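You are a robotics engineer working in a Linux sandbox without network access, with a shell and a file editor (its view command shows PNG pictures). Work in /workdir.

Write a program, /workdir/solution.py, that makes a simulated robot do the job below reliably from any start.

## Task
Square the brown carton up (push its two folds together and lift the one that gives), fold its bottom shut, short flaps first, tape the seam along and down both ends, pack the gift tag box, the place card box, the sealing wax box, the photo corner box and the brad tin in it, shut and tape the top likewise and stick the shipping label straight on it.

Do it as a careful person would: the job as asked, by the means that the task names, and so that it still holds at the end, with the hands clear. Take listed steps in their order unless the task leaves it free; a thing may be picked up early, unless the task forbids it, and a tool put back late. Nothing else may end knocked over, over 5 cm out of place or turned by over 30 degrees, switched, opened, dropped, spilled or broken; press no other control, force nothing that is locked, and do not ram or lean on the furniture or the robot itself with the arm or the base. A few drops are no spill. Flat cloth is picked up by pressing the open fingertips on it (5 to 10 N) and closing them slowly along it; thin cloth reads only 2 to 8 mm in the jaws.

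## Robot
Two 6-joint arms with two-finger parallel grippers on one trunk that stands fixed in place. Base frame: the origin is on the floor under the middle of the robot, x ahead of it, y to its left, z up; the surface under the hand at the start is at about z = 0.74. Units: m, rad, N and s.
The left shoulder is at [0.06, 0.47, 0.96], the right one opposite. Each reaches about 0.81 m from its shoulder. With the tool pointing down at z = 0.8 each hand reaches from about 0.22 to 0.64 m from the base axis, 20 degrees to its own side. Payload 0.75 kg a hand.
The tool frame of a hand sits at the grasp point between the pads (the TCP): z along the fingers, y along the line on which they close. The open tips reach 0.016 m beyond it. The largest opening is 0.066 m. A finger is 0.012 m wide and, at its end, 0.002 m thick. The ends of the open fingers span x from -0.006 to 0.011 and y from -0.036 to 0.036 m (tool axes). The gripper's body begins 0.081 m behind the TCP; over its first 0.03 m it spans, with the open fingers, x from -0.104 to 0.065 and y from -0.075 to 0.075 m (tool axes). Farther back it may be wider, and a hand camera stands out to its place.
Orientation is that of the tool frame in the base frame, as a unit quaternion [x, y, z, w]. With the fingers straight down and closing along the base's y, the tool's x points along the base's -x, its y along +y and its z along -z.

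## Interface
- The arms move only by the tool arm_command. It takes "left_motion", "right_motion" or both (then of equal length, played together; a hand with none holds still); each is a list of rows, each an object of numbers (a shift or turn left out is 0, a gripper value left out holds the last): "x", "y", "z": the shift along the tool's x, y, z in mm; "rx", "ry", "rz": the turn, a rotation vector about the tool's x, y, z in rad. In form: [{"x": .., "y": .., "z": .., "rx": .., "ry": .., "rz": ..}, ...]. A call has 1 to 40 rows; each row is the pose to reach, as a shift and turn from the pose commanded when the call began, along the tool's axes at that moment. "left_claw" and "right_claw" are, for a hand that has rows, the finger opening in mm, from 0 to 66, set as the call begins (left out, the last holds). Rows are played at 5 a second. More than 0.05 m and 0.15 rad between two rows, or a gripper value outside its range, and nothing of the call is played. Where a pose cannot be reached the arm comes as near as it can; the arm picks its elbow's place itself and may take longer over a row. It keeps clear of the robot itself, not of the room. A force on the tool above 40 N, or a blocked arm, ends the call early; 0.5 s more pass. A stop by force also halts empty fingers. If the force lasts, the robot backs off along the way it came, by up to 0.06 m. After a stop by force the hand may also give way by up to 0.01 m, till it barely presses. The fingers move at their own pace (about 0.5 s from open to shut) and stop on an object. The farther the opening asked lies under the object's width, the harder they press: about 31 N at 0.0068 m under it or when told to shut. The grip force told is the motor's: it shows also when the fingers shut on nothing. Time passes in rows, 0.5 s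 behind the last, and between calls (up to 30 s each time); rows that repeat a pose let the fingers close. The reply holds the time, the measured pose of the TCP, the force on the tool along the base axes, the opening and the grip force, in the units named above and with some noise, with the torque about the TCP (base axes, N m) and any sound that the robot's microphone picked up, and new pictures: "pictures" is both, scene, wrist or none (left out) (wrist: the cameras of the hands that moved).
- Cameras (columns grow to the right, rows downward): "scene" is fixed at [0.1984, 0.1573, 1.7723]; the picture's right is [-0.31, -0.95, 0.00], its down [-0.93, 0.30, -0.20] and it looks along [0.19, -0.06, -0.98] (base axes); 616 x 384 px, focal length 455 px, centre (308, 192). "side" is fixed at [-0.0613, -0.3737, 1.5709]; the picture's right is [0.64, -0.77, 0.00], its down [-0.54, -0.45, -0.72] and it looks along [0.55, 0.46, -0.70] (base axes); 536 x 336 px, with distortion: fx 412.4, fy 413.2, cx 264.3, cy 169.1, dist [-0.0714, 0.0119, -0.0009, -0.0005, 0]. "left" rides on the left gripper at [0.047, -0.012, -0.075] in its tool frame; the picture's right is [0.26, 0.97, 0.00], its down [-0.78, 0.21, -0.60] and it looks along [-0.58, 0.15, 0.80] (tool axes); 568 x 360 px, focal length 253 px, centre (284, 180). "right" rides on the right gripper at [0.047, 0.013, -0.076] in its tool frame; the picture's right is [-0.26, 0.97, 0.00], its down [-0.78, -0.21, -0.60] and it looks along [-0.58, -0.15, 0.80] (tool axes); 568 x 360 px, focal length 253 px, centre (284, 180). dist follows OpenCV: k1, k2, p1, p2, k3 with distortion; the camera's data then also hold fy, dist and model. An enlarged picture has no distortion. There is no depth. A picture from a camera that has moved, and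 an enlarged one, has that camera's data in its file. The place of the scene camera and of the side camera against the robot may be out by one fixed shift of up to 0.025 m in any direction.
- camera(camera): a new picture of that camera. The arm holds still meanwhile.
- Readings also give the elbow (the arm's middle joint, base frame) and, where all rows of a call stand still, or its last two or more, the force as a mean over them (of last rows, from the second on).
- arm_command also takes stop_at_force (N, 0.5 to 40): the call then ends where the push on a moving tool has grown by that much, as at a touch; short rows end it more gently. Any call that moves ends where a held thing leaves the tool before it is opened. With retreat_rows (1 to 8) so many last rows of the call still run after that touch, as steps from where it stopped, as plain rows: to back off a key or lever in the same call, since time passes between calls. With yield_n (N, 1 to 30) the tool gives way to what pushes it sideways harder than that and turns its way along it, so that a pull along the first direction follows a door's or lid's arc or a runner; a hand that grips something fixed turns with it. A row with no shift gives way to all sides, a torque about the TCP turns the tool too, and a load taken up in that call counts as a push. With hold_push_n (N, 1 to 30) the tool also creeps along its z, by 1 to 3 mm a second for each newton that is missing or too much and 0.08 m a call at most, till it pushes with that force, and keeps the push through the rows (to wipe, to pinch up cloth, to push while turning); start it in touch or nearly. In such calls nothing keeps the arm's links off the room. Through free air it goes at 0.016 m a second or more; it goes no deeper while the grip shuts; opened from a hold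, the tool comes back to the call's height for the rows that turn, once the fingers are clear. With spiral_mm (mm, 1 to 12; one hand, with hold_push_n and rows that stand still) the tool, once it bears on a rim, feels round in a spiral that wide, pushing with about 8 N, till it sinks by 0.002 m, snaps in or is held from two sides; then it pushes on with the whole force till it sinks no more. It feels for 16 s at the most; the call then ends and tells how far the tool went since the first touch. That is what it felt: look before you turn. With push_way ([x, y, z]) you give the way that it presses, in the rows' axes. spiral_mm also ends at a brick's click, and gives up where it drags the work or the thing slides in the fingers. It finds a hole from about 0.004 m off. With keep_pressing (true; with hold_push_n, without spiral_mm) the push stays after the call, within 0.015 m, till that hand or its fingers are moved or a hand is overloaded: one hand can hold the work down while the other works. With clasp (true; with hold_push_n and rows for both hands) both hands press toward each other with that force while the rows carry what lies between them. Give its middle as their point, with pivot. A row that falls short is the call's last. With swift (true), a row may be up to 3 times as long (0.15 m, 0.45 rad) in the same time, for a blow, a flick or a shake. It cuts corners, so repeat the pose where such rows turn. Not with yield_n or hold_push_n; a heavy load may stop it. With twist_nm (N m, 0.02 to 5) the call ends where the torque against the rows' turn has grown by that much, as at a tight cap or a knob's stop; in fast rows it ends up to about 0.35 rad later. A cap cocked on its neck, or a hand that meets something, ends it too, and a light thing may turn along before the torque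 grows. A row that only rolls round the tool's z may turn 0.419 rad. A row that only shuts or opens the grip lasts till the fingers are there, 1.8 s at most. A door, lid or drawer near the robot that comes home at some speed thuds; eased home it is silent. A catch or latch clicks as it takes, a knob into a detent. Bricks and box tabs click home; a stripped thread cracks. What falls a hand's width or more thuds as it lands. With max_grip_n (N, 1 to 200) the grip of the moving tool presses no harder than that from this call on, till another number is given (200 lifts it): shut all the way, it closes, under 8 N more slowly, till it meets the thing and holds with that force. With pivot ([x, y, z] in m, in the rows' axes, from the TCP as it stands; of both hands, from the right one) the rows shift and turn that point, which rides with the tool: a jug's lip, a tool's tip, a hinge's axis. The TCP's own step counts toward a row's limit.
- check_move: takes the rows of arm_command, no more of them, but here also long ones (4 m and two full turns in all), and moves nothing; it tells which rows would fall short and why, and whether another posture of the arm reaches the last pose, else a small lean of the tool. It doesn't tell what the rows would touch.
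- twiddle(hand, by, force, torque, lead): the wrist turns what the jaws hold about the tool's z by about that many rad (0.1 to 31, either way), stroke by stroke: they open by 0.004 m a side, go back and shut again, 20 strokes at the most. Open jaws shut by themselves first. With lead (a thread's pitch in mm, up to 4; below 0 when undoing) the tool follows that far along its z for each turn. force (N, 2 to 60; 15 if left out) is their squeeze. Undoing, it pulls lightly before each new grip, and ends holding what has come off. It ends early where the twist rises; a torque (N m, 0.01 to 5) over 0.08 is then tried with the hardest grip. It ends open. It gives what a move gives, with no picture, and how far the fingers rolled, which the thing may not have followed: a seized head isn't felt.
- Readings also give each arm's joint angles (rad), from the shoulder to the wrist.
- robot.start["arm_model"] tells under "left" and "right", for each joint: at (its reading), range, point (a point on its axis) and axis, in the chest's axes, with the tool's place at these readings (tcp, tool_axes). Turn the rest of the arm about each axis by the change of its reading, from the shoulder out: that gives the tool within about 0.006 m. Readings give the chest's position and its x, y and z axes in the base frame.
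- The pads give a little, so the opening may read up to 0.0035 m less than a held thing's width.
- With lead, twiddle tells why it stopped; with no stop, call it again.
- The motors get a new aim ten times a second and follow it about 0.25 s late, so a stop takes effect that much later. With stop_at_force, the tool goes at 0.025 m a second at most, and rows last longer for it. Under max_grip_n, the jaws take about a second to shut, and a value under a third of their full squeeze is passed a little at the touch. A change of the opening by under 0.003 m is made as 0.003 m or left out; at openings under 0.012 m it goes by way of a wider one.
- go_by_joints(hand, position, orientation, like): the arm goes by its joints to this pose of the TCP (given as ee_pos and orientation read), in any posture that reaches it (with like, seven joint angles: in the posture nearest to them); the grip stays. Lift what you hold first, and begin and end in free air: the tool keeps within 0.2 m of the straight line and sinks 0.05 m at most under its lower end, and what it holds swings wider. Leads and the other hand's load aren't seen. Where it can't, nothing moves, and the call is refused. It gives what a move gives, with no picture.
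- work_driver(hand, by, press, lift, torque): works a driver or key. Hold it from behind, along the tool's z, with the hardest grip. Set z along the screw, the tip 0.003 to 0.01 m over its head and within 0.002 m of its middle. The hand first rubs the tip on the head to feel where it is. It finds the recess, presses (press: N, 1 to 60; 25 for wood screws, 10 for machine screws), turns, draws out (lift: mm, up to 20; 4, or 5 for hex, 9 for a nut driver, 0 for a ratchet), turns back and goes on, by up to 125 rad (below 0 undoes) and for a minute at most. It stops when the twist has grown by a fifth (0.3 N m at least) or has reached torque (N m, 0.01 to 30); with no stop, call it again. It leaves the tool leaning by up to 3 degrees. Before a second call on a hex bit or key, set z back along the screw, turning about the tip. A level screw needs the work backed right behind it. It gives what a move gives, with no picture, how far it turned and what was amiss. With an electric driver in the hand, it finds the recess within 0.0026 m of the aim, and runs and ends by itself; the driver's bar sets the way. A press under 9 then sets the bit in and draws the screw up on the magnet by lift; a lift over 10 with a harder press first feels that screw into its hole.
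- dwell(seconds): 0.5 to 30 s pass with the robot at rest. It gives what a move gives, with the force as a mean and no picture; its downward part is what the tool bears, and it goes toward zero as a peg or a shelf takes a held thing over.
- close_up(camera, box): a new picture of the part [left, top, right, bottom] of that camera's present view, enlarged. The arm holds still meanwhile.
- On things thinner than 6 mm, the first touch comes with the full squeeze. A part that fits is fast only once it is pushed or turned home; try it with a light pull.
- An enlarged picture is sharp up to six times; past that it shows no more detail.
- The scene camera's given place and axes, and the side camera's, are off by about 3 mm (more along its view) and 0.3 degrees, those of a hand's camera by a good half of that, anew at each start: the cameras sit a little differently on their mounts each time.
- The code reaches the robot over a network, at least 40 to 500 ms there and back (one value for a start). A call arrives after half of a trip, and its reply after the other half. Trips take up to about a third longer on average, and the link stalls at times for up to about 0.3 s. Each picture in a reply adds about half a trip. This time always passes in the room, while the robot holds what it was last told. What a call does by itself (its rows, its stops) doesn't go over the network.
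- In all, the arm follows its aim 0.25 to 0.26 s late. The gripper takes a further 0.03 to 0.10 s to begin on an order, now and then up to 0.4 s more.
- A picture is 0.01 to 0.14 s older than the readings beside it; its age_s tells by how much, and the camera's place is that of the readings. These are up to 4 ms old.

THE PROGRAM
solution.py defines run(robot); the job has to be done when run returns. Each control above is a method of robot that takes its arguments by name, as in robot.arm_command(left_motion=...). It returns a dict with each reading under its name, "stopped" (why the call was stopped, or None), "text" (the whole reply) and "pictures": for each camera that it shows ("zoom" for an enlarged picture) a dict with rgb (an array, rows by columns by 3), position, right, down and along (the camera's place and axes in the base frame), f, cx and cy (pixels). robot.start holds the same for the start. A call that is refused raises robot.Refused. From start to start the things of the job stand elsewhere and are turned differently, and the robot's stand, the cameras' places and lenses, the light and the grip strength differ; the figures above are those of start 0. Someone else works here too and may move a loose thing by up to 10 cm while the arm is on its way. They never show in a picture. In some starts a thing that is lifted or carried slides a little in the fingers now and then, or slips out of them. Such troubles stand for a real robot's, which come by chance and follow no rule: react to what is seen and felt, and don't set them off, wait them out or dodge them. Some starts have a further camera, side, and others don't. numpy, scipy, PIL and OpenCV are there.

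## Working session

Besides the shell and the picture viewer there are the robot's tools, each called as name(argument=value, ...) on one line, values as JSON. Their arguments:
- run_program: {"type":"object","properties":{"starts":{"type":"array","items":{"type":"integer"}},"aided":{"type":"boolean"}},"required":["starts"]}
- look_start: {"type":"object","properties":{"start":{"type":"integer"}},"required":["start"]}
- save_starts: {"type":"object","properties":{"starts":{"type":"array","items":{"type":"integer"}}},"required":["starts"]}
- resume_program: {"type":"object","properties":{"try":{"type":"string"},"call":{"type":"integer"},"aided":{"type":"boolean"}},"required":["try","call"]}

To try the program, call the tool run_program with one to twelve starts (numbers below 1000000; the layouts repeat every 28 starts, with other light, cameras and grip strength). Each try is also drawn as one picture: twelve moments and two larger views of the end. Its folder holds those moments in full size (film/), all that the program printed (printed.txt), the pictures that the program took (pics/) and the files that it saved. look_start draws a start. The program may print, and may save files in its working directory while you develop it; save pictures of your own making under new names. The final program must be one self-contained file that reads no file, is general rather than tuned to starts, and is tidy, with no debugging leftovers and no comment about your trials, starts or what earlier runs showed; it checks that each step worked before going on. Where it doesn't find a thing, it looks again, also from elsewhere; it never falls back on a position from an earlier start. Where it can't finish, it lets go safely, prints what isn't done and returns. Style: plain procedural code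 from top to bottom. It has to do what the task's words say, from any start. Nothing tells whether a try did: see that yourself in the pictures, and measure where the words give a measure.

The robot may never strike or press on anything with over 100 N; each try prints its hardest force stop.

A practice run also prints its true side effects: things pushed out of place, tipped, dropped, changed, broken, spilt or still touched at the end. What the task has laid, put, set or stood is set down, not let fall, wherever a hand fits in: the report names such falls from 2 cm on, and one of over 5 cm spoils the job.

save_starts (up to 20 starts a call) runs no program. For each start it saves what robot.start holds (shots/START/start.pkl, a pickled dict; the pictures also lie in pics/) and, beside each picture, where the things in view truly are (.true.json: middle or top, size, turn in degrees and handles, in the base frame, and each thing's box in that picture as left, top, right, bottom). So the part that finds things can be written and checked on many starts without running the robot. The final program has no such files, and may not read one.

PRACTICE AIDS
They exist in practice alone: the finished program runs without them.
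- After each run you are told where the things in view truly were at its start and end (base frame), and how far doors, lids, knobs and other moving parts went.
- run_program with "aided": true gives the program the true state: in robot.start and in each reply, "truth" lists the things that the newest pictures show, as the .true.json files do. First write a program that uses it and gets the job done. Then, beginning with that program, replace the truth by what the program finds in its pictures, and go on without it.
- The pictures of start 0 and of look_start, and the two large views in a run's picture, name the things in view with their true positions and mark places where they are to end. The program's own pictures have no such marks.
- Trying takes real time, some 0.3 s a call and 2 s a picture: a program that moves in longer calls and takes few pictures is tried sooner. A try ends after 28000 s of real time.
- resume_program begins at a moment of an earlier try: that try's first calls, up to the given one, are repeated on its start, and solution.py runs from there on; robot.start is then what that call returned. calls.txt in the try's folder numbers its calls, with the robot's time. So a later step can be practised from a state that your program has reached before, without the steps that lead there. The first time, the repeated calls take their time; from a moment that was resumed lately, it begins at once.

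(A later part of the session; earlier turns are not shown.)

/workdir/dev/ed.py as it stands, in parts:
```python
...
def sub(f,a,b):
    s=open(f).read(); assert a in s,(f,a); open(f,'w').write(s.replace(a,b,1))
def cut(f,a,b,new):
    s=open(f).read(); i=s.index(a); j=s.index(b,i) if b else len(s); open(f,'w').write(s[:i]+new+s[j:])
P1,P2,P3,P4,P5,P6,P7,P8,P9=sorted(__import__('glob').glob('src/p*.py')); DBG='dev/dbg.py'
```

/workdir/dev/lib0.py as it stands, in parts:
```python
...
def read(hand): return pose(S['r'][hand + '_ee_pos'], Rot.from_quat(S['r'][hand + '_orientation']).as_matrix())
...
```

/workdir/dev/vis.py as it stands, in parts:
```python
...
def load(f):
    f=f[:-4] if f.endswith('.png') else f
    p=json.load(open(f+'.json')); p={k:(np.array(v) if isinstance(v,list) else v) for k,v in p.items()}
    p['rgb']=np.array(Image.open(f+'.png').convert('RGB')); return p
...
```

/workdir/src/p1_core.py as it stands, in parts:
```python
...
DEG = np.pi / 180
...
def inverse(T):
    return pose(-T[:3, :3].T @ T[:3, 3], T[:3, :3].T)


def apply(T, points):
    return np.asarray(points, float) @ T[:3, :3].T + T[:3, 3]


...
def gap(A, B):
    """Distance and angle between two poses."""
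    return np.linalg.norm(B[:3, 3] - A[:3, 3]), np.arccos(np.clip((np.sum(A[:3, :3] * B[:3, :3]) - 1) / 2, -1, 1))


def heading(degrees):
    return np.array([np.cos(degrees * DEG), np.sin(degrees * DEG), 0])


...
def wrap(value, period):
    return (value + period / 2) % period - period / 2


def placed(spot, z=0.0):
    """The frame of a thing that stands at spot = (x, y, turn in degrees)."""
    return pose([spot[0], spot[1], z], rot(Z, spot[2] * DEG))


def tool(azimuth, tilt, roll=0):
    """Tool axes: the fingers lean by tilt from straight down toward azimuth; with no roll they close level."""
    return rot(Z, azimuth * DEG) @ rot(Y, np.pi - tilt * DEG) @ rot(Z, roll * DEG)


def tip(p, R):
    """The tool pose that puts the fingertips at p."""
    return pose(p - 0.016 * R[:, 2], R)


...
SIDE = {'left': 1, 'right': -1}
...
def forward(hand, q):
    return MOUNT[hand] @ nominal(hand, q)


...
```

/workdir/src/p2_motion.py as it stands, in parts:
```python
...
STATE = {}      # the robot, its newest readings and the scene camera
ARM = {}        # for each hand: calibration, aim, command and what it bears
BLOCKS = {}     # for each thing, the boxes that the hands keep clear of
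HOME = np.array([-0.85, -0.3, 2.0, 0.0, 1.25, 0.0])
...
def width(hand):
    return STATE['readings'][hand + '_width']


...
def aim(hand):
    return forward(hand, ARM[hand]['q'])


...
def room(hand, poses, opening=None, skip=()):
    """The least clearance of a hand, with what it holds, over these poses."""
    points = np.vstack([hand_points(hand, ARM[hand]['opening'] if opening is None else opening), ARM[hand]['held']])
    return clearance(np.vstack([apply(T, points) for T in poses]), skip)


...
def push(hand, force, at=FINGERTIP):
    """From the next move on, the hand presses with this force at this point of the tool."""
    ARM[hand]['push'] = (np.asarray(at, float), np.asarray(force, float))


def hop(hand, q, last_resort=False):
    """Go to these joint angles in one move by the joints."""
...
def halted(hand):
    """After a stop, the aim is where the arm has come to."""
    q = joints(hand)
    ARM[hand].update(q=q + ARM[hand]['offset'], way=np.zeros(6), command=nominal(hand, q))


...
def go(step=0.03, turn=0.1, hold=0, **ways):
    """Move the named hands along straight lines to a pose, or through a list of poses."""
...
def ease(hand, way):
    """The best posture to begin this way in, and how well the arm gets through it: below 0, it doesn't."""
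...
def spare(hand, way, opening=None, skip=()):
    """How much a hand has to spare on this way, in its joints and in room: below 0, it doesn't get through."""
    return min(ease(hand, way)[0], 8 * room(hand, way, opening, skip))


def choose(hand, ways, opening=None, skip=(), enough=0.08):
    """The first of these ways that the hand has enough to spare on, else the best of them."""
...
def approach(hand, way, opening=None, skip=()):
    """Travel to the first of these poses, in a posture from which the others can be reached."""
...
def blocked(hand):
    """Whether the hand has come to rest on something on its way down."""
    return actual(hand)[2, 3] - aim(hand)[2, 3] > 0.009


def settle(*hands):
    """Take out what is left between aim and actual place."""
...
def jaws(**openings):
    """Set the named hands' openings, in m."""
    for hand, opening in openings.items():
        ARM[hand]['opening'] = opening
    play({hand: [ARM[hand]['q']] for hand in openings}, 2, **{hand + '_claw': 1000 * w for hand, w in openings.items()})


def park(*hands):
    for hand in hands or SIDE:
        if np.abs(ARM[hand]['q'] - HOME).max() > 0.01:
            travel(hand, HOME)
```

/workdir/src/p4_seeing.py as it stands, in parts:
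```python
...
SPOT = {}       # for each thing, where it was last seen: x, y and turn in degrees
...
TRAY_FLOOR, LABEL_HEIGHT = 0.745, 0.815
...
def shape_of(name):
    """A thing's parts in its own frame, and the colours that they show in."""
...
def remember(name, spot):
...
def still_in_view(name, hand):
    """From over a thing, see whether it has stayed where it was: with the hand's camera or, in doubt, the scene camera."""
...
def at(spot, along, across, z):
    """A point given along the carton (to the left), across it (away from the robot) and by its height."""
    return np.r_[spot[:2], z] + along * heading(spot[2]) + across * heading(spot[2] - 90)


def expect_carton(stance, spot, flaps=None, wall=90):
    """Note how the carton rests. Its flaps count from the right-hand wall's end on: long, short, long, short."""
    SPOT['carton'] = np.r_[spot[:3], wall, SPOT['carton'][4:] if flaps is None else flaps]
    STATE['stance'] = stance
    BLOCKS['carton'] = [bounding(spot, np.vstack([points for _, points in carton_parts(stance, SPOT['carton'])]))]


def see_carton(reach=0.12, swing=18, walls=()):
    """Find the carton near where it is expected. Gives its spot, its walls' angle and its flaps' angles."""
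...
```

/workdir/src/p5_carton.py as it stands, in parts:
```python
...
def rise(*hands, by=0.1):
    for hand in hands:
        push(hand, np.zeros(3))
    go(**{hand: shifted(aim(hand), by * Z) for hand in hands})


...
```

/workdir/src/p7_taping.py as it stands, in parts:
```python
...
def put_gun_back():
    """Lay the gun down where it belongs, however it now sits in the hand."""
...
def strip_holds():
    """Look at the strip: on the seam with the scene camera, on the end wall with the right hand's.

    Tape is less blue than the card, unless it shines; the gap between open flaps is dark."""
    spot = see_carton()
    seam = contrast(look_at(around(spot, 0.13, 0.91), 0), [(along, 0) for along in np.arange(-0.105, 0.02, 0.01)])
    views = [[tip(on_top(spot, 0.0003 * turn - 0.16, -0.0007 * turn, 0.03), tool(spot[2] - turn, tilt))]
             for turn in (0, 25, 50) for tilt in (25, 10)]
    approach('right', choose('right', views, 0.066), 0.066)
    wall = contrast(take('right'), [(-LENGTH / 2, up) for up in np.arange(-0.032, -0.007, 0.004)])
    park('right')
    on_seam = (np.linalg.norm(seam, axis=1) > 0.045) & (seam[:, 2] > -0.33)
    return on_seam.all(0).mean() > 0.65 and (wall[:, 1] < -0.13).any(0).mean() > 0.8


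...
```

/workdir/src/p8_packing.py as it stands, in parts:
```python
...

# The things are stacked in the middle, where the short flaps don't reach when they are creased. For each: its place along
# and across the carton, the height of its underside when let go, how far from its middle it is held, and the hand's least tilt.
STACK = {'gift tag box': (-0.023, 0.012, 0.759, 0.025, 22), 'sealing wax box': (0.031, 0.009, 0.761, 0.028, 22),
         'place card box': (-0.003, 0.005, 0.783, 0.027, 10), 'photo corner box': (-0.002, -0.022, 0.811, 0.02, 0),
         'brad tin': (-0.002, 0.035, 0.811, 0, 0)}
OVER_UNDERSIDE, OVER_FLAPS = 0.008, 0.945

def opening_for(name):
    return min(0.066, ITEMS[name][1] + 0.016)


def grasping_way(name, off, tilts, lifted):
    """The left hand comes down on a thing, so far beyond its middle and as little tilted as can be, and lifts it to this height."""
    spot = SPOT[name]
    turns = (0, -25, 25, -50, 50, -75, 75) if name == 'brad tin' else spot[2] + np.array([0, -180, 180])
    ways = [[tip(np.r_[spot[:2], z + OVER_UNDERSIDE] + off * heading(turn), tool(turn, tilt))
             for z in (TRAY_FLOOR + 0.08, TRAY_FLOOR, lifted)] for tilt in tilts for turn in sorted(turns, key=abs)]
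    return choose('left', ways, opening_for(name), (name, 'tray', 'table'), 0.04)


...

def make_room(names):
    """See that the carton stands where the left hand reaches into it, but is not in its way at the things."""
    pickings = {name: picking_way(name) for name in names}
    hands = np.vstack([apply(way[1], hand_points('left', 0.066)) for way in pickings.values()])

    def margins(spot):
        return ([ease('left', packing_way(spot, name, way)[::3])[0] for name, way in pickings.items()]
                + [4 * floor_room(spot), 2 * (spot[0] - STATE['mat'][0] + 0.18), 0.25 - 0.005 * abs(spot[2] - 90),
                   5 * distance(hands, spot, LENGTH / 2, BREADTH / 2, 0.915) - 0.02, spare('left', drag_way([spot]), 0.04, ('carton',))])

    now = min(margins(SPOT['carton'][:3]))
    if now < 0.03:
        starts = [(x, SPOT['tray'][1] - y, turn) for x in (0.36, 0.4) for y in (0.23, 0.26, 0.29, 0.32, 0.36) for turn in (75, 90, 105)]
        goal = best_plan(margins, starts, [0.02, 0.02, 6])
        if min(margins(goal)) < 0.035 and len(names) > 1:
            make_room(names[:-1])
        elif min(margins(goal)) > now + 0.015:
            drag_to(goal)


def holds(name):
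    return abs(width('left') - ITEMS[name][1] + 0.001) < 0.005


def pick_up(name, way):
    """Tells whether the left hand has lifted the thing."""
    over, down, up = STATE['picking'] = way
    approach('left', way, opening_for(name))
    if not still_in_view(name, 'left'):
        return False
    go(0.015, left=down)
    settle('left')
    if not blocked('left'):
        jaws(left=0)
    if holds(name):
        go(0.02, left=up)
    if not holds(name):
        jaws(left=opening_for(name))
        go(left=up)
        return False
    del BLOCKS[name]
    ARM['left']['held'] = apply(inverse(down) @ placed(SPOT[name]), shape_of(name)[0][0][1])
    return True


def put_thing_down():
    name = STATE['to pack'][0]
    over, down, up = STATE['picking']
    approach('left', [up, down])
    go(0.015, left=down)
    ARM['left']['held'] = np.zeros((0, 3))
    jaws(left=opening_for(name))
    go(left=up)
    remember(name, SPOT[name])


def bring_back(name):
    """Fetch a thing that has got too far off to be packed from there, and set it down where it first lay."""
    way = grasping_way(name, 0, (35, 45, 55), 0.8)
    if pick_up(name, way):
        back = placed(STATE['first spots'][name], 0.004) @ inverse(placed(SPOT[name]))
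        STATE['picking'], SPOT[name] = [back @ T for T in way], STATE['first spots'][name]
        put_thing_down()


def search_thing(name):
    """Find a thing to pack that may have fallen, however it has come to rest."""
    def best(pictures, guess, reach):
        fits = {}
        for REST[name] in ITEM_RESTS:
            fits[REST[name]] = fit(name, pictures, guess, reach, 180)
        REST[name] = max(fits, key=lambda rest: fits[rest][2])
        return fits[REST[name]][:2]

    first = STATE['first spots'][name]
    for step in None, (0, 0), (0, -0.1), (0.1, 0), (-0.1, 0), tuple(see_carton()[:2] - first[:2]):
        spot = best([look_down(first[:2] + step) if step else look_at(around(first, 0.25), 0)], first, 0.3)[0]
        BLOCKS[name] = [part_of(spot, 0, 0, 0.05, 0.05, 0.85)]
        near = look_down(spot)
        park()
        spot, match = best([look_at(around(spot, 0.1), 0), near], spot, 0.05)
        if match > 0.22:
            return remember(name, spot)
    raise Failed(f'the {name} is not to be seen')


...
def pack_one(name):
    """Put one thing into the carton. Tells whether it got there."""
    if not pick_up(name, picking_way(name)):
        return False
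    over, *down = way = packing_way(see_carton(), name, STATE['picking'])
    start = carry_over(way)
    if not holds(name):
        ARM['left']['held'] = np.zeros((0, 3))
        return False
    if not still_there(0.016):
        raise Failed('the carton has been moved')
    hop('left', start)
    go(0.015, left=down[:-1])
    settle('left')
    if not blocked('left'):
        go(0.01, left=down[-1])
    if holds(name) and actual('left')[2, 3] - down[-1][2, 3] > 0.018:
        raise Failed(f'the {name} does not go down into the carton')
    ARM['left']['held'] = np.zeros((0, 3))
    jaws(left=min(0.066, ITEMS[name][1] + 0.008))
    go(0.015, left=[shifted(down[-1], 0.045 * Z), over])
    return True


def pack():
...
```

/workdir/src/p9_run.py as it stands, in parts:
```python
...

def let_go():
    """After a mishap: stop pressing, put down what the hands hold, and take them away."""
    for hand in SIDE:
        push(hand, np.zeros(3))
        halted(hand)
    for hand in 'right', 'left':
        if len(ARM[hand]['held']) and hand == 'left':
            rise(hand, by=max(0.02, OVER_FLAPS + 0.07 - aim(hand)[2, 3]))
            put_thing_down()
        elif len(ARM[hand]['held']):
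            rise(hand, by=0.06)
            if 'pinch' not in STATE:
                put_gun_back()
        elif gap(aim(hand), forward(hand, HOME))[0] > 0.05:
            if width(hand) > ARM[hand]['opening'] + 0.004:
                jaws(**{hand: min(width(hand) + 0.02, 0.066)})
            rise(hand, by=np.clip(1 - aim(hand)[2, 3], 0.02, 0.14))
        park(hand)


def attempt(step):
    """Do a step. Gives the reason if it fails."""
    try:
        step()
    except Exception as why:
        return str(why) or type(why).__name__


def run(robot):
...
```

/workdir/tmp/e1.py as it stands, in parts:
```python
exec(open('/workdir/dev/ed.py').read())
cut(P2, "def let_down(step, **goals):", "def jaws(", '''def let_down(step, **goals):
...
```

```bash
cd /workdir && sed -n 1,140p src/p5_carton.py; cat dev/ed.py
```

```text
# ------------------------------------------------------------------ squaring and turning the carton

PLACE = {}      # where on the table each part of the job is done


def come_near(ways, opening):
    """Bring both hands to the start of their ways, which is in free air."""
    for hand, way in ways.items():
        approach(hand, way)
    jaws(left=opening, right=opening)


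def still_there(within=0.012):
    """See whether the carton has stayed where it was, and the hands near it did not have to leave for that look."""
    before, hands = SPOT['carton'], [aim(hand) for hand in SIDE]
    return apart(see_carton(), before) < within and np.allclose(hands, [aim(hand) for hand in SIDE])


def come_to_carton(plan, opening):
    """Bring both hands to the start of the ways that the plan gives for the carton's spot, again if it is moved meanwhile."""
    for _ in range(4):
        ways = plan(SPOT['carton'][:3])
        come_near(ways, opening)
        if still_there():
            return ways
    raise Failed('the carton keeps being moved')


def span():
    return np.linalg.norm(fingertip('left') - fingertip('right'))


def rise(*hands, by=0.1):
    for hand in hands:
        push(hand, np.zeros(3))
    go(**{hand: shifted(aim(hand), by * Z) for hand in hands})


def nudge(hand, start, move, name):
    """Come down beside a thing with shut fingertips, and push them along this move."""
    points = [start + 0.12 * Z, start, start + move, start + 0.6 * move + 0.12 * Z]
    ways = [[tip(p, tool(bearing(start - SHOULDER[hand]) + turn, tilt)) for p in points] for tilt in (5, 20, 35, 50) for turn in (0, -40, 40)]
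    way = max(ways, key=lambda way: min(spare(hand, way, 0, (name,)), spare(hand, way[:2], 0), 0.08))
    if room(hand, way[1:2], 0) < -0.002:
        raise Failed(f'there is no room for a hand beside the {name}')
    approach(hand, way, 0)
    go(0.008, **{hand: way[1:3]})
    go(**{hand: way[3]})
    park(hand)


def clasp(spot, across, z, turned, off):
    """Both hands flat on the carton's end walls, so far off them, having turned it away from the robot by so much."""
    a = heading(spot[2])
    forth = rot(a, turned * DEG) @ heading(spot[2] - 90)
    poses = {}
    for hand, side in SIDE.items():
        R = frame(-side * a * np.cos(10 * DEG) + forth * np.sin(10 * DEG), forth)
        poses[hand] = pose(at(spot, side * (LENGTH / 2 + off), across, z) - R @ [-0.004, 0, 0.015], R)
    return poses


def clasp_spare(spot, across, z):
    ways = together([clasp(spot, across, z, 0, 0.02), clasp(spot, across, z, 0, -0.008), clasp(spot, across, 0.915, 90, 0)])
    return min(spare(hand, way, 0.046, ('carton',)) for hand, way in ways.items())


def plan_middle():
    """Choose the place between the tray and the tape gun where the carton is turned over."""
    near = max(STATE['mat'][0] - MAT_SIZE[0] / 2 + 0.08, 0.4)
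    spots = [np.array([x, SPOT['tray'][1] - y, 90]) for x in near + np.arange(0, 0.07, 0.02) for y in np.arange(0.24, 0.33, 0.01)]
    PLACE['middle'] = max(spots, key=lambda spot: clasp_spare(spot, 0, 0.853) - 0.5 * spot[0])


def floor_room(spot):
    """How far the carton would be from the other things if it stood at this spot."""
    a, b = (0.185, 0.123) if STATE['stance'] == 'flat' else (LENGTH / 2, BREADTH / 2)
    return clearance(apply(placed(spot), shell((-a, a), (-b, b), (0.745, 0.746), 0.03)), ('table', 'carton'))


def floor_path(goal):
    """Spots from the carton's place to the goal that keep it clear of the other things."""
    spot, t = SPOT['carton'][:3], np.linspace(0, 1, 9)[:, None]
    paths = [spot + (goal - spot) * np.minimum(1, t * pace) for pace in ([1, 1, 1], [1, 1, 2], [2, 2, 1])]
    return max(paths, key=lambda path: min(0.02, *map(floor_room, path[1:])))


def slide_flat(goal):
    """Press two fingertips on the flat carton and slide it to the goal."""
    path, ways = floor_path(goal), {}
    for hand, side in SIDE.items():
        points = [at(step, 0.07 * side, 0, TABLE + 0.014) for step in path]
        points = [points[0] + 0.06 * Z, points[0] + 0.012 * Z] + points
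        ways[hand] = choose(hand, [[touch(p, tool(bearing(points[6] - SHOULDER[hand]) + turn, tilt)) for p in points]
                                   for tilt in (25, 35, 45) for turn in (0, 20 * side)], 0, ('table', 'carton'))
        approach(hand, ways[hand])
    jaws(left=0, right=0)
    if not still_there():
        return
    go(**{hand: way[1] for hand, way in ways.items()})
    for hand in SIDE:
        push(hand, -6 * Z)
    go(0.008, **{hand: way[2] for hand, way in ways.items()})
    go(0.012, **{hand: way[3:] for hand, way in ways.items()})
    behind = {hand: (aim(hand) - actual(hand))[:3, 3] * [1, 1, 0] for hand in SIDE}
    go(0.012, **{hand: shifted(aim(hand), np.clip(behind[hand], -0.015, 0.015)) for hand in SIDE})
    rise(*SIDE, by=0.08)
    expect_carton('flat', goal)


def fold_tool(spot, hand, tilt, turn=0):
    return tool(spot[2] + 90 + 90 * SIDE[hand] + turn, tilt, -90 * SIDE[hand])


def folds(spot, angle, squeeze=0.0, slid=0.0, height=0.749, slopes=(0.2, 0.2)):
    """Where the fingertips hold the two folds with the walls at this angle, if they aim into them by squeeze, at these slopes."""
    across, sunk = -0.025 - squeeze / 2, np.interp(angle, (20, 60, 100, 130), (0, 0.005, 0.005, 0))
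    low = TABLE + np.interp(angle, (25, 70), (0.0025, 0.0055))
    high = max(height, 0.7435 - sunk + 0.15 * np.sin(angle * DEG))
    return dict(left=at(spot, 0.18 + slid - squeeze, across, low + squeeze * slopes[0]),
                right=at(spot, -0.042 + slid + squeeze - 0.15 * np.cos(angle * DEG), across, high + squeeze * slopes[1]))


def fold_ways(spot, hand, angle=0, wide=0.012):
    """Ways for a hand to come down beside its fold; the left one so wide of it."""
    p = folds(spot, angle, -0.012 * (angle > 0))[hand] + wide * (hand == 'left') * heading(spot[2])
    return [[tip(p + up * Z, fold_tool(spot, hand, tilt, turn)) for up in (0.08, 0.014, 0)]
            for turn in (0, 15 * SIDE[hand]) for tilt in ((33, 30) if hand == 'left' else (30, 26))]


def squaring_spare(spot):
    """What there is to spare in opening the carton out at this spot, and in clasping it afterward."""
    opened = np.r_[at(spot, 0.06 + drift_for(spot), 0, 0)[:2], spot[2]]
    clasping = [spare(hand, [T], 0.046, ('carton',)) + 0.05 for hand, T in clasp(opened, 0, 0.853, 0, 0.02).items()]
    return [8 * floor_room(spot)] + clasping + [max(spare(hand, way[2:], 0, ('table', 'carton')) for way in fold_ways(spot, hand)[1::2])
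                                                for hand in SIDE]


import os; os.chdir('/workdir')
def sub(f,a,b):
    s=open(f).read(); assert a in s,(f,a); open(f,'w').write(s.replace(a,b,1))
def cut(f,a,b,new):
    s=open(f).read(); i=s.index(a); j=s.index(b,i) if b else len(s); open(f,'w').write(s[:i]+new+s[j:])
P1,P2,P3,P4,P5,P6,P7,P8,P9=sorted(__import__('glob').glob('src/p*.py')); DBG='dev/dbg.py'
```

```bash
cd /workdir && cat > tmp/e.py <<'EOF'
exec(open('/workdir/dev/ed.py').read())
cut(P8, "# The things are stacked", "OVER_UNDERSIDE,", """# The things are stacked in the middle, where the short flaps don't reach when they are creased. For each: its place along
# and across the carton, the height of its underside when let go, how far from its middle it is held, and the hand's best tilt.
STACK = {'gift tag box': (-0.023, 0.012, 0.759, 0.025, 22), 'sealing wax box': (0.031, 0.009, 0.761, 0.028, 22),
         'place card box': (-0.003, 0.005, 0.783, 0.027, 12), 'photo corner box': (-0.002, -0.022, 0.811, 0.02, 4),
         'brad tin': (-0.002, 0.035, 0.811, 0, 12)}
""")
cut(P8, "def grasping_way", "def make_room", '''def grasping_ways(name, off, tilts, lifted):
    """Ways for the left hand to come down on a thing, so far beyond its middle, and to lift it to this height."""
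    spot = SPOT[name]
    turns = (0, -25, 25, -50, 50, -75, 75) if name == 'brad tin' else [wrap(spot[2], 180) + half for half in (0, -180, 180)]
    return [[tip(np.r_[spot[:2], z + OVER_UNDERSIDE] + off * heading(turn), tool(turn, tilt))
             for z in (TRAY_FLOOR + 0.08, TRAY_FLOOR, lifted)] for tilt in tilts for turn in turns if abs(turn) < 120]


def picking_way(name):
    off, best = STACK[name][3:]
    tilts = sorted(range(max(best - 10, 0), 31, 2), key=lambda tilt: abs(tilt - best - 0.5))
    return choose('left', grasping_ways(name, off, tilts, OVER_FLAPS), opening_for(name), (name, 'tray', 'table'), 0.04)


def packing_way(spot, name, picking):
    """The left hand, tilted as in picking a thing up if the carton has room for that, lowers it in, shifts it and sets it down."""
    along, across, z, off, best = STACK[name]
    tilt = np.clip(np.arccos(np.clip(-picking[0][2, 2], -1, 1)) / DEG, best, 22)
    return [tip(at(spot, shift, across + off, level + OVER_UNDERSIDE), tool(spot[2] - 90, tilt))
            for shift, level in ((0, OVER_FLAPS), (0, z + 0.03), (along, z + 0.022), (along, z))]


''')
cut(P8, "def pick_up", "def search_thing", '''def pick_up(name, way):
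    """Tells whether the left hand has lifted the thing."""
    over, down, up = STATE['picking'] = way[:3]
    approach('left', way, opening_for(name))
    if not still_in_view(name, 'left'):
        return False
    go(0.015, left=down)
    settle('left')
    if not blocked('left'):
        jaws(left=0)
    if holds(name):
        go(0.02, left=up)
    if not holds(name):
        jaws(left=opening_for(name))
        go(left=up)
        return False
    del BLOCKS[name]
    ARM['left']['held'] = apply(inverse(down) @ placed(SPOT[name]), shape_of(name)[0][0][1])
    return True


def put_thing_down():
    name = STATE['to pack'][0]
    over, down, up = STATE['picking']
    approach('left', [up, down])
    go(0.015, left=down)
    ARM['left']['held'] = np.zeros((0, 3))
    jaws(left=opening_for(name))
    go(left=up)
    remember(name, SPOT[name])


def bring_back(name):
    """Fetch a thing that has got too far off to be packed from there, and set it down where it first lay."""
    spot, first = SPOT[name], STATE['first spots'][name]
    goal = np.r_[first[:2], spot[2] + wrap(first[2] - spot[2], 180)]
    back = placed(goal, 0.004) @ inverse(placed(spot))
    ways = [way + [back @ way[2], back @ way[1]] for way in grasping_ways(name, 0, (35, 45, 55), 0.8)]
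    way = max(ways, key=lambda way: min(ease('left', way)[0], 8 * room('left', way[:3], opening_for(name), (name, 'tray', 'table')), 0.04))
    if pick_up(name, way):
        go(left=way[3])
        STATE['picking'], SPOT[name] = [back @ T for T in way[:3]], goal
        put_thing_down()


''')
cut(P9, "def let_go", "def attempt", '''def get_clear(hand, by):
    """Raise a hand: straight up where the arm can, else by its shoulder."""
    try:
        rise(hand, by=by)
    except Failed:
        hop(hand, ARM[hand]['q'] - [0, 2 * by, 0, 0, 0, 0])


def let_go():
    """After a mishap: stop pressing, put down what the hands hold, and take them away."""
    for hand in SIDE:
        push(hand, np.zeros(3))
        halted(hand)
    for hand in 'right', 'left':
        if len(ARM[hand]['held']) and hand == 'left':
            get_clear(hand, max(0.02, OVER_FLAPS + 0.07 - aim(hand)[2, 3]))
            put_thing_down()
        elif len(ARM[hand]['held']):
            get_clear(hand, 0.06)
            if 'pinch' not in STATE:
                put_gun_back()
        elif gap(aim(hand), forward(hand, HOME))[0] > 0.05:
            if width(hand) > ARM[hand]['opening'] + 0.004:
                jaws(**{hand: min(width(hand) + 0.02, 0.066)})
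            get_clear(hand, np.clip(1 - aim(hand)[2, 3], 0.02, 0.14))
        park(hand)


''')
EOF
python3 tmp/e.py; grep -n "def drag_to" -A32 src/p5_carton.py; grep -n "def drag_way" -A10 src/p5_carton.py; grep -n "def expect_carton" -A14 src/p4_seeing.py; grep -n "grasping_way\b" src/*.py
```

```text
333:def expect_carton(stance, spot, flaps=None, wall=90):
334-    """Note how the carton rests. Its flaps count from the right-hand wall's end on: long, short, long, short."""
335-    SPOT['carton'] = np.r_[spot[:3], wall, SPOT['carton'][4:] if flaps is None else flaps]
336-    STATE['stance'] = stance
337-    BLOCKS['carton'] = [bounding(spot, np.vstack([points for _, points in carton_parts(stance, SPOT['carton'])]))]
338-
339-
340-def see_carton(reach=0.12, swing=18, walls=()):
341-    """Find the carton near where it is expected. Gives its spot, its walls' angle and its flaps' angles."""
342-    stance, guess = STATE['stance'], SPOT['carton']
343-    for wider in (0, 0.1):
344-        picture = look_at(around(guess, 0.14 + reach / 2 + wider, BLOCKS['carton'][0][3]), 0)
345-        seen, match, _ = max((fit_carton([picture], stance, np.r_[guess[:3], wall, guess[4:]], reach + wider, swing + 300 * wider)
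346-                              for wall in walls or guess[3:4]), key=lambda fit: fit[2])
347-        if np.linalg.norm((seen - guess)[:2]) > 0.04:
```

```bash
cd /workdir && sed -i 's/if abs(turn) < 120\]/if abs(turn) < 150]/' src/p8_packing.py; grep -n "def drag_to" -A32 src/p*.py | cut -d- -f3- | head -40; cat > tmp/pk3.py <<'EOF'
import os; os.environ['OMP_NUM_THREADS']='1'; os.environ['OPENBLAS_NUM_THREADS']='1'
exec(open('/workdir/dev/off.py').read())
from multiprocessing import Pool
def one(run):
    fs=sorted(glob.glob(f'/workdir/runs/{run}/marks/*pack.pkl'))
    if not fs: return ''
    for k, v in pickle.load(open(fs[-1], 'rb'))[0].items(): globals()[k].clear(); globals()[k].update(v)
    out=[]
    def drag(goal): out.append('D(%d %d %d)'%(goal[0]*1000,goal[1]*1000,goal[2])); expect_carton('upright',goal)
    globals()['drag_to']=drag
    left=list(STACK); t=time.process_time()
    while left:
        name=left[0]; make_room(left); way=picking_way(name)
        tilt=np.arccos(-way[0][2,2])/DEG
        out.append('%s t%d %d/%d'%(name[:2],round(tilt),100*spare('left',way,opening_for(name),(name,'tray','table')),100*ease('left',packing_way(SPOT['carton'],name,way))[0]))
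        del BLOCKS[left.pop(0)]
    return 'L%02d %s '%(int(run.split('start')[1])%28,run[-3:])+' '.join(out)+' %.0fs'%(time.process_time()-t)
runs=[os.path.basename(r) for b in sys.argv[1:] for r in glob.glob(f'/workdir/runs/{b}_start*')]
with Pool(os.cpu_count()) as p: print('\n'.join(sorted(filter(None,p.map(one,runs)))))
EOF
nproc; time python3 tmp/pk3.py 157 162 166
```

```text
src/p6_flaps.py:16:def drag_to(goal):
    for _ in range(5):
        if apart(SPOT['carton'], goal) < 0.018:
            return
        way = drag_way(floor_path(goal))
        approach('left', way, 0.04)
        if not still_there():
            continue
        go(0.015, left=way[1])
        settle('left')
        jaws(left=0)
        go(0.01, 0.05, left=way[2:-1])
        settle('left')
        jaws(left=0.03)
        go(0.02, left=way[-1])
        expect_carton(STATE['stance'], goal)
        park('left')
        see_carton()
    raise Failed('the carton could not be moved to where it is taped')


def crease_ways(spot, hand):
    """Ways for a hand to fold its short flap in with one finger, until both fingers stand astride the end wall."""
    arc = np.arange(0, 131, 10) * DEG
    inner = [(0.16, 0.11), (0.135, 0.04), *zip(0.11 - 0.042 * np.sin(arc) + 0.008 * np.cos(arc), 0.042 * np.cos(arc)),
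             (0.075, -0.029), (0.075, 0.11)]
    return [[tip(on_top(spot, SIDE[hand] * (along + 0.033), 0.01 + 0.001 * tilt, up), tool(spot[2] - 90, tilt))
             for along, up in inner] for tilt in (10, 18, 25)]


def fold_short_flaps():
    """Fold both short flaps in and crease them against the end walls, so that they stay down."""
    ways = come_to_carton(lambda spot: {hand: choose(hand, crease_ways(spot, hand), 0.066, ('carton',)) for hand in SIDE}, 0.066)
2
L00 112 gi t22 13/24 se t18 4/24 pl t12 24/14 ph t4 24/14 br t12 14/13 0s
L00 140 gi t22 13/24 se t18 4/24 pl t12 24/15 ph t4 24/16 br t12 14/14 0s
L01 141 D(364 21 90) gi t22 13/24 se t22 11/24 pl t12 24/14 ph t4 23/14 br t12 23/13 2s
L02 142 D(426 94 89) gi t22 12/24 se t16 6/24 pl t12 24/24 ph t4 24/24 br t12 12/24 2s
L03 115 D(427 95 89) gi t22 13/24 se t18 4/24 pl t12 24/24 ph t4 24/24 br t12 13/24 2s
L03 143 D(427 95 89) gi t22 13/24 se t16 8/24 pl t12 24/24 ph t4 24/24 br t12 12/24 2s
L04 116 D(403 66 90) gi t22 13/24 se t18 7/24 pl t12 24/21 ph t4 24/22 br t12 19/20 2s
L05 117 D(398 64 89) gi t22 13/24 se t18 5/24 pl t12 24/22 ph t4 24/23 br t12 17/21 2s
L06 118 D(391 29 90) gi t22 13/21 se t22 15/21 pl t14 6/12 ph t4 16/10 br t12 16/8 1s
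L07 119 gi t22 13/24 se t22 7/24 pl t2 4/13 ph t30 3/24 br t12 24/12 1s
L08 120 gi t22 13/24 se t20 5/24 pl t12 24/24 ph t4 24/24 br t12 15/24 0s
L09 121 D(394 33 90) gi t22 13/23 se t22 15/23 pl t12 6/10 ph t4 18/11 br t12 16/9 1s
L10 122 D(466 107 92) gi t22 13/24 se t22 12/24 pl t14 6/17 ph t4 24/14 br t12 24/13 2s
L11 123 D(386 39 73) gi t22 12/24 se t22 20/24 pl t12 12/17 ph t4 23/18 br t12 24/16 2s
L12 124 D(391 52 89) gi t22 13/24 se t20 4/24 pl t12 24/20 ph t4 24/20 br t12 20/19 2s
L13 125 D(426 74 89) gi t22 13/24 se t22 6/24 pl t12 21/17 ph t4 24/18 br t12 24/16 2s
L14 126 D(432 100 89) gi t22 13/24 se t16 5/24 pl t12 24/24 ph t4 24/24 br t12 10/24 2s
L15 127 D(431 99 89) gi t22 13/24 se t16 7/24 pl t12 24/24 ph t4 24/24 br t12 11/24 2s
L16 128 D(429 97 90) gi t22 13/24 se t16 7/24 pl t12 24/24 ph t4 24/24 br t12 12/24 2s
L17 129 D(419 65 91) gi t22 12/24 se t22 7/24 pl t12 21/16 ph t4 24/16 br t12 24/14 2s
L18 130 D(393 55 87) gi t22 7/24 se t26 6/24 pl t12 14/21 ph t4 20/21 br t12 24/20 2s
L19 131 D(426 19 86) gi t22 13/7 se t22 19/7 pl t28 6/9 D(408 19 67) ph t4 12/2 br t18 4/11 11s
L20 132 D(394 33 87) gi t22 13/24 se t22 13/24 pl t12 14/10 ph t4 18/11 br t12 13/9 2s
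L21 133 D(474 142 89) gi t22 13/24 se t20 4/24 pl t12 24/24 ph t4 24/24 br t12 15/23 2s
L22 106 D(399 64 90) gi t22 13/24 se t18 5/24 pl t12 10/22 ph t4 24/23 br t12 18/21 2s
L22 134 D(399 64 87) gi t22 9/24 se t18 6/24 pl t12 24/22 ph t4 24/23 br t12 19/21 2s
L23 107 D(401 64 89) gi t22 13/24 se t18 6/24 pl t12 24/21 ph t4 24/22 br t12 18/20 2s
L23 135 D(402 64 90) gi t22 13/24 se t18 6/24 pl t12 24/21 ph t4 24/22 br t12 18/20 2s
L24 108 D(427 75 88) gi t22 13/24 se t22 5/24 pl t12 23/17 ph t4 24/18 br t12 24/16 2s
L24 136 gi t22 13/24 se t22 5/24 pl t12 23/24 ph t30 4/24 br t12 4/24 1s
L25 137 D(387 5 85) gi t22 13/12 se t22 19/12 pl t16 4/5 D(377 0 70) ph t4 21/3 br t12 8/1 9s
L26 110 D(429 98 89) gi t22 12/24 se t16 7/24 pl t12 24/24 ph t4 24/24 br t12 12/24 2s
L26 138 D(429 97 90) gi t22 13/24 se t16 7/24 pl t12 24/24 ph t4 24/24 br t12 11/24 2s
L27 111 D(395 34 87) gi t22 13/23 se t22 10/23 pl t12 12/10 ph t4 18/11 br t12 18/9 1s
L27 139 D(396 35 88) gi t22 12/24 se t22 11/24 pl t12 13/11 ph t4 17/11 br t12 17/10 2s
real	0m37.065s
user	1m8.006s
sys	0m0.166s
```

```bash
cd /workdir && cat > tmp/e.py <<'EOF'
exec(open('/workdir/dev/ed.py').read())
sub(P8, "def packing_way(spot, name, picking):", "def packing_way(spot, name, picking, more=0):")
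sub(P8, "/ DEG, best, 22)\n", "/ DEG, best, 22) + more\n")
sub(P8, """    over, *down = way = packing_way(see_carton(), name, STATE['picking'])
""", """    spot = see_carton()
    ways = [packing_way(spot, name, STATE['picking'], more) for more in (0, 4, 8)]
    over, *down = way = max(ways, key=lambda way: min(ease('left', way)[0], 0.02))
""")
EOF
python3 tmp/e.py; ./mk 1; ./mc 166_start138; ./mc 166_start140 | tr '\n' ' '; ./mc 166_start131 | tr '\n' ' '
```

```text
look_round:43 square_up:43 stand_on_top:85 fold_shut:104 lay_strip:159 turn_round:237 lay_strip2:270 stand_upright:347 pack:395
look_round:43 square_up:43 stand_on_top:97 fold_shut:132 lay_strip:201 turn_round:281 lay_strip2:317 stand_upright:394 pack:443 look_round:42 square_up:42 stand_on_top:115 fold_shut:133 lay_strip:198 turn_round:276 lay_strip2:302 stand_upright:382 pack:433 fold_shut2:615 lay_strip3:663 turn_round2:741 lay_strip4:771 stick_label:848 end:940 tidy_gun:940 
```

```bash
cd /workdir && ls tmp/extra.py 2>/dev/null; ./mk && python3 -c "import ast;ast.parse(open('solution.py').read())" && cp -r src src_bak_167
```

```text
(no output)
```

run_program(starts=[166,168,159,165,147,164,154,155,156,167,146,150])

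```text
start 166: the program ran to its end; ended at 1622 s after 909 calls; force stops 0; side effects: none; picture: runs/167_start166/film.png
truly, at the start (base frame, m): brown carton middle [0.402, 0.135, 0.742], turned -71.0 degrees; gift tag box middle [0.529, 0.433, 0.759], turned -94.0 degrees; brown carton inside top [0.362, 0.122, 0.818], turned -71.0 degrees; place card box middle [0.527, 0.343, 0.76], turned -88.0 degrees; sealing wax box middle [0.394, 0.436, 0.757], turned -88.0 degrees; photo corner box middle [0.417, 0.346, 0.758], turned -94.0 degrees; brad tin middle [0.337, 0.347, 0.756], turned -91.0 degrees; shipping label middle [0.483, -0.405, 0.815], turned -55.0 degrees; brown carton back bottom flap middle [0.368, -0.035, 0.751], turned to 0.0 degrees (shut 90.0, open 0.0); brown carton front bottom flap middle [0.32, 0.108, 0.742], turned to 0.0 degrees (shut 90.0, open 0.0); brown carton left bottom flap middle [0.313, 0.142, 0.748], turned to 0.0 degrees (shut 90.0, open 0.0); brown carton back wall middle [0.45, -0.007, 0.751], turned to 178.0 degrees (shut 90.0, open 0.0); order tray middle [0.443, 0.39, 0.745], turned -91.0 degrees; brown carton left wall middle [0.391, 0.168, 0.748], turned to 2.0 degrees (shut 90.0, open 0.0); blue tape gun middle [0.414, -0.199, 0.769], turned -12.0 degrees; brown carton back top flap middle [0.532, 0.021, 0.751], turned to 0.0 degrees (shut 90.0, open 0.0)
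truly, at the end (base frame, m): brown carton middle [0.383, 0.142, 0.79], turned -21.0 degrees; gift tag box middle [0.331, 0.066, 0.76], turned 159.0 degrees; brown carton inside top [0.355, 0.071, 0.748], turned -21.0 degrees; place card box middle [0.356, 0.067, 0.787], turned 161.0 degrees; sealing wax box middle [0.377, 0.047, 0.758], turned 160.0 degrees; photo corner box middle [0.363, 0.091, 0.815], turned 162.0 degrees; brad tin middle [0.349, 0.039, 0.813], turned 159.0 degrees; shipping label middle [0.349, 0.055, 0.84], turned -111.0 degrees
truly, parts that move: brown carton back bottom flap turns from 90 (shut) to 0 (open) degrees: 0 at the start, -1.5 to 90.5 on the way, 90 at the end; brown carton front bottom flap turns from 90 (shut) to 0 (open) degrees: 0 at the start, -1.4 to 90.6 on the way, 90 at the end; brown carton left bottom flap turns from 90 (shut) to 0 (open) degrees: 0 at the start, 0 to 160.5 on the way, 89.7 at the end; brown carton back wall turns from 90 (shut) to 0 (open) degrees: 178 at the start, 52.5 to 178 on the way, 92.6 at the end; brown carton left wall turns from 90 (shut) to 0 (open) degrees: 2 at the start, 2 to 127.5 on the way, 87.4 at the end; brown carton back top flap turns from 90 (shut) to 0 (open) degrees: 0 at the start, -0.7 to 90.4 on the way, 90.3 at the end; brown carton front top flap turns from 90 (shut) to 0 (open) degrees: 0 at the start, -0.6 to 90.5 on the way, 90.4 at the end; brown carton left top flap turns from 90 (shut) to 0 (open) degrees: 0 at the start, -0.1 to 165.4 on the way, 96.6 at the end
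DONE []

start 168: the program ran to its end; ended at 1587 s after 909 calls; force stops 0; side effects: none; picture: runs/167_start168/film.png
truly, at the start (base frame, m): brown carton middle [0.39, 0.1, 0.742], turned -76.0 degrees; gift tag box middle [0.537, 0.411, 0.759], turned -97.0 degrees; brown carton inside top [0.349, 0.089, 0.818], turned -76.0 degrees; place card box middle [0.531, 0.321, 0.76], turned -91.0 degrees; sealing wax box middle [0.402, 0.42, 0.757], turned -91.0 degrees; photo corner box middle [0.421, 0.329, 0.758], turned -97.0 degrees; brad tin middle [0.341, 0.334, 0.756], turned -94.0 degrees; shipping label middle [0.472, -0.36, 0.815], turned -111.0 degrees; brown carton front bottom flap middle [0.306, 0.078, 0.742], turned to 0.0 degrees (shut 90.0, open 0.0); brown carton back bottom flap middle [0.344, -0.067, 0.751], turned to 0.0 degrees (shut 90.0, open 0.0); brown carton left bottom flap middle [0.301, 0.113, 0.748], turned to 0.0 degrees (shut 90.0, open 0.0); brown carton back wall middle [0.427, -0.046, 0.751], turned to 178.0 degrees (shut 90.0, open 0.0); brown carton left wall middle [0.381, 0.134, 0.748], turned to 2.0 degrees (shut 90.0, open 0.0); brown carton front top flap middle [0.474, 0.121, 0.742], turned to 0.0 degrees (shut 90.0, open 0.0); brown carton back top flap middle [0.511, -0.024, 0.751], turned to 0.0 degrees (shut 90.0, open 0.0); brown carton left top flap middle [0.461, 0.154, 0.748], turned to 0.0 degrees (shut 90.0, open 0.0)
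truly, at the end (base frame, m): brown carton middle [0.383, 0.144, 0.79], turned -21.0 degrees; gift tag box middle [0.329, 0.062, 0.76], turned 160.0 degrees; brown carton inside top [0.356, 0.072, 0.748], turned -21.0 degrees; place card box middle [0.355, 0.069, 0.787], turned 162.0 degrees; sealing wax box middle [0.379, 0.048, 0.758], turned 162.0 degrees; photo corner box middle [0.365, 0.089, 0.815], turned 161.0 degrees; brad tin middle [0.351, 0.036, 0.813], turned 153.0 degrees; shipping label middle [0.354, 0.056, 0.84], turned -111.0 degrees
truly, parts that move: brown carton front bottom flap turns from 90 (shut) to 0 (open) degrees: 0 at the start, -1.4 to 90.4 on the way, 90 at the end; brown carton back bottom flap turns from 90 (shut) to 0 (open) degrees: 0 at the start, -1.4 to 90.5 on the way, 90 at the end; brown carton left bottom flap turns from 90 (shut) to 0 (open) degrees: 0 at the start, 0 to 160.5 on the way, 89.7 at the end; brown carton back wall turns from 90 (shut) to 0 (open) degrees: 178 at the start, 55.2 to 178 on the way, 92.6 at the end; brown carton left wall turns from 90 (shut) to 0 (open) degrees: 2 at the start, 2 to 124.8 on the way, 87.4 at the end; brown carton front top flap turns from 90 (shut) to 0 (open) degrees: 0 at the start, -0.3 to 90.4 on the way, 90.4 at the end; brown carton back top flap turns from 90 (shut) to 0 (open) degrees: 0 at the start, -1.3 to 90.4 on the way, 90.4 at the end; brown carton left top flap turns from 90 (shut) to 0 (open) degrees: 0 at the start, 0 to 159.5 on the way, 92.8 at the end
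FAILED stand_on_top stand_on_top Failed something is in the way beside the carton ['stand_on_top:1501', 'turn_over:1460']
FAILED lay_strip3 lay_strip Failed the tape gun has slid in the hand ['lay_strip:2169', 'pick_gun:1927', 'check_grip:1840']
DONE []

start 159: the program ran to its end; ended at 1493 s after 847 calls; force stops 0; side effects: none; picture: runs/167_start159/film.png
truly, at the start (base frame, m): brown carton middle [0.495, -0.027, 0.742], turned -82.0 degrees; gift tag box middle [0.62, 0.29, 0.759], turned -93.0 degrees; brown carton inside top [0.453, -0.033, 0.818], turned -82.0 degrees; place card box middle [0.62, 0.2, 0.76], turned -87.0 degrees; sealing wax box middle [0.485, 0.29, 0.757], turned -87.0 degrees; photo corner box middle [0.51, 0.2, 0.758], turned -93.0 degrees; brad tin middle [0.43, 0.2, 0.756], turned -90.0 degrees; shipping label middle [0.486, -0.547, 0.815], turned -97.0 degrees; brown carton front bottom flap middle [0.409, -0.039, 0.742], turned to 0.0 degrees (shut 90.0, open 0.0); brown carton left bottom flap middle [0.408, -0.004, 0.748], turned to 0.0 degrees (shut 90.0, open 0.0); brown carton back bottom flap middle [0.43, -0.188, 0.751], turned to 0.0 degrees (shut 90.0, open 0.0); brown carton left wall middle [0.49, 0.008, 0.748], turned to 2.0 degrees (shut 90.0, open 0.0); brown carton back wall middle [0.516, -0.175, 0.751], turned to 178.0 degrees (shut 90.0, open 0.0); brown carton left top flap middle [0.571, 0.019, 0.748], turned to 0.0 degrees (shut 90.0, open 0.0); brown carton front top flap middle [0.58, -0.015, 0.742], turned to 0.0 degrees (shut 90.0, open 0.0); brown carton back top flap middle [0.601, -0.163, 0.751], turned to 0.0 degrees (shut 90.0, open 0.0)
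truly, at the end (base frame, m): brown carton middle [0.412, 0.079, 0.79], turned -20.0 degrees; gift tag box middle [0.361, 0.0, 0.76], turned 161.0 degrees; brown carton inside top [0.386, 0.007, 0.748], turned -20.0 degrees; place card box middle [0.385, 0.004, 0.787], turned 163.0 degrees; sealing wax box middle [0.409, -0.015, 0.758], turned 162.0 degrees; photo corner box middle [0.394, 0.021, 0.815], turned 161.0 degrees; brad tin middle [0.38, -0.03, 0.813], turned -152.0 degrees; shipping label middle [0.381, -0.011, 0.84], turned -111.0 degrees; label feeder middle [0.511, -0.55, 0.777], turned -97.0 degrees
truly, parts that move: brown carton front bottom flap turns from 90 (shut) to 0 (open) degrees: 0 at the start, -1.4 to 90.4 on the way, 90 at the end; brown carton left bottom flap turns from 90 (shut) to 0 (open) degrees: 0 at the start, -0.1 to 156.7 on the way, 89.7 at the end; brown carton back bottom flap turns from 90 (shut) to 0 (open) degrees: 0 at the start, -1.5 to 90.5 on the way, 90 at the end; brown carton left wall turns from 90 (shut) to 0 (open) degrees: 2 at the start, 2 to 125.5 on the way, 87.4 at the end; brown carton back wall turns from 90 (shut) to 0 (open) degrees: 178 at the start, 54.5 to 178 on the way, 92.6 at the end; brown carton left top flap turns from 90 (shut) to 0 (open) degrees: 0 at the start, 0 to 166.9 on the way, 97.2 at the end; brown carton front top flap turns from 90 (shut) to 0 (open) degrees: 0 at the start, -0.8 to 90.5 on the way, 90.5 at the end; brown carton back top flap turns from 90 (shut) to 0 (open) degrees: 0 at the start, 0 to 90.4 on the way, 90.4 at the end
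DONE []

start 165: the program ran to its end; ended at 1498 s after 920 calls; force stops 0; side effects: none; picture: runs/167_start165/film.png
truly, at the start (base frame, m): brown carton middle [0.458, -0.023, 0.742], turned -81.0 degrees; gift tag box middle [0.57, 0.29, 0.759], turned -93.0 degrees; brown carton inside top [0.417, -0.029, 0.818], turned -81.0 degrees; place card box middle [0.57, 0.2, 0.76], turned -87.0 degrees; sealing wax box middle [0.435, 0.29, 0.757], turned -87.0 degrees; photo corner box middle [0.46, 0.2, 0.758], turned -93.0 degrees; brad tin middle [0.38, 0.2, 0.756], turned -90.0 degrees; shipping label middle [0.525, -0.532, 0.815], turned -116.0 degrees; brown carton back bottom flap middle [0.397, -0.185, 0.751], turned to 0.0 degrees (shut 90.0, open 0.0); brown carton front bottom flap middle [0.373, -0.037, 0.742], turned to 0.0 degrees (shut 90.0, open 0.0); brown carton right bottom flap middle [0.406, -0.219, 0.744], turned to -0.0 degrees (shut 90.0, open 0.0); brown carton left bottom flap middle [0.371, -0.001, 0.748], turned to 0.0 degrees (shut 90.0, open 0.0); brown carton back wall middle [0.482, -0.171, 0.751], turned to 178.0 degrees (shut 90.0, open 0.0); brown carton left wall middle [0.453, 0.012, 0.748], turned to 2.0 degrees (shut 90.0, open 0.0); brown carton back top flap middle [0.567, -0.157, 0.751], turned to 0.0 degrees (shut 90.0, open 0.0); order tray middle [0.485, 0.245, 0.745], turned -90.0 degrees
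truly, at the end (base frame, m): brown carton middle [0.404, 0.05, 0.79], turned -21.0 degrees; gift tag box middle [0.36, 0.0, 0.76], turned 162.0 degrees; brown carton inside top [0.377, -0.022, 0.748], turned -21.0 degrees; place card box middle [0.374, -0.028, 0.787], turned 162.0 degrees; sealing wax box middle [0.402, -0.043, 0.758], turned 162.0 degrees; photo corner box middle [0.389, -0.004, 0.814], turned 164.0 degrees; brad tin middle [0.373, -0.06, 0.812], turned -147.0 degrees; shipping label middle [0.37, -0.039, 0.84], turned -112.0 degrees; label feeder middle [0.548, -0.544, 0.777], turned -116.0 degrees
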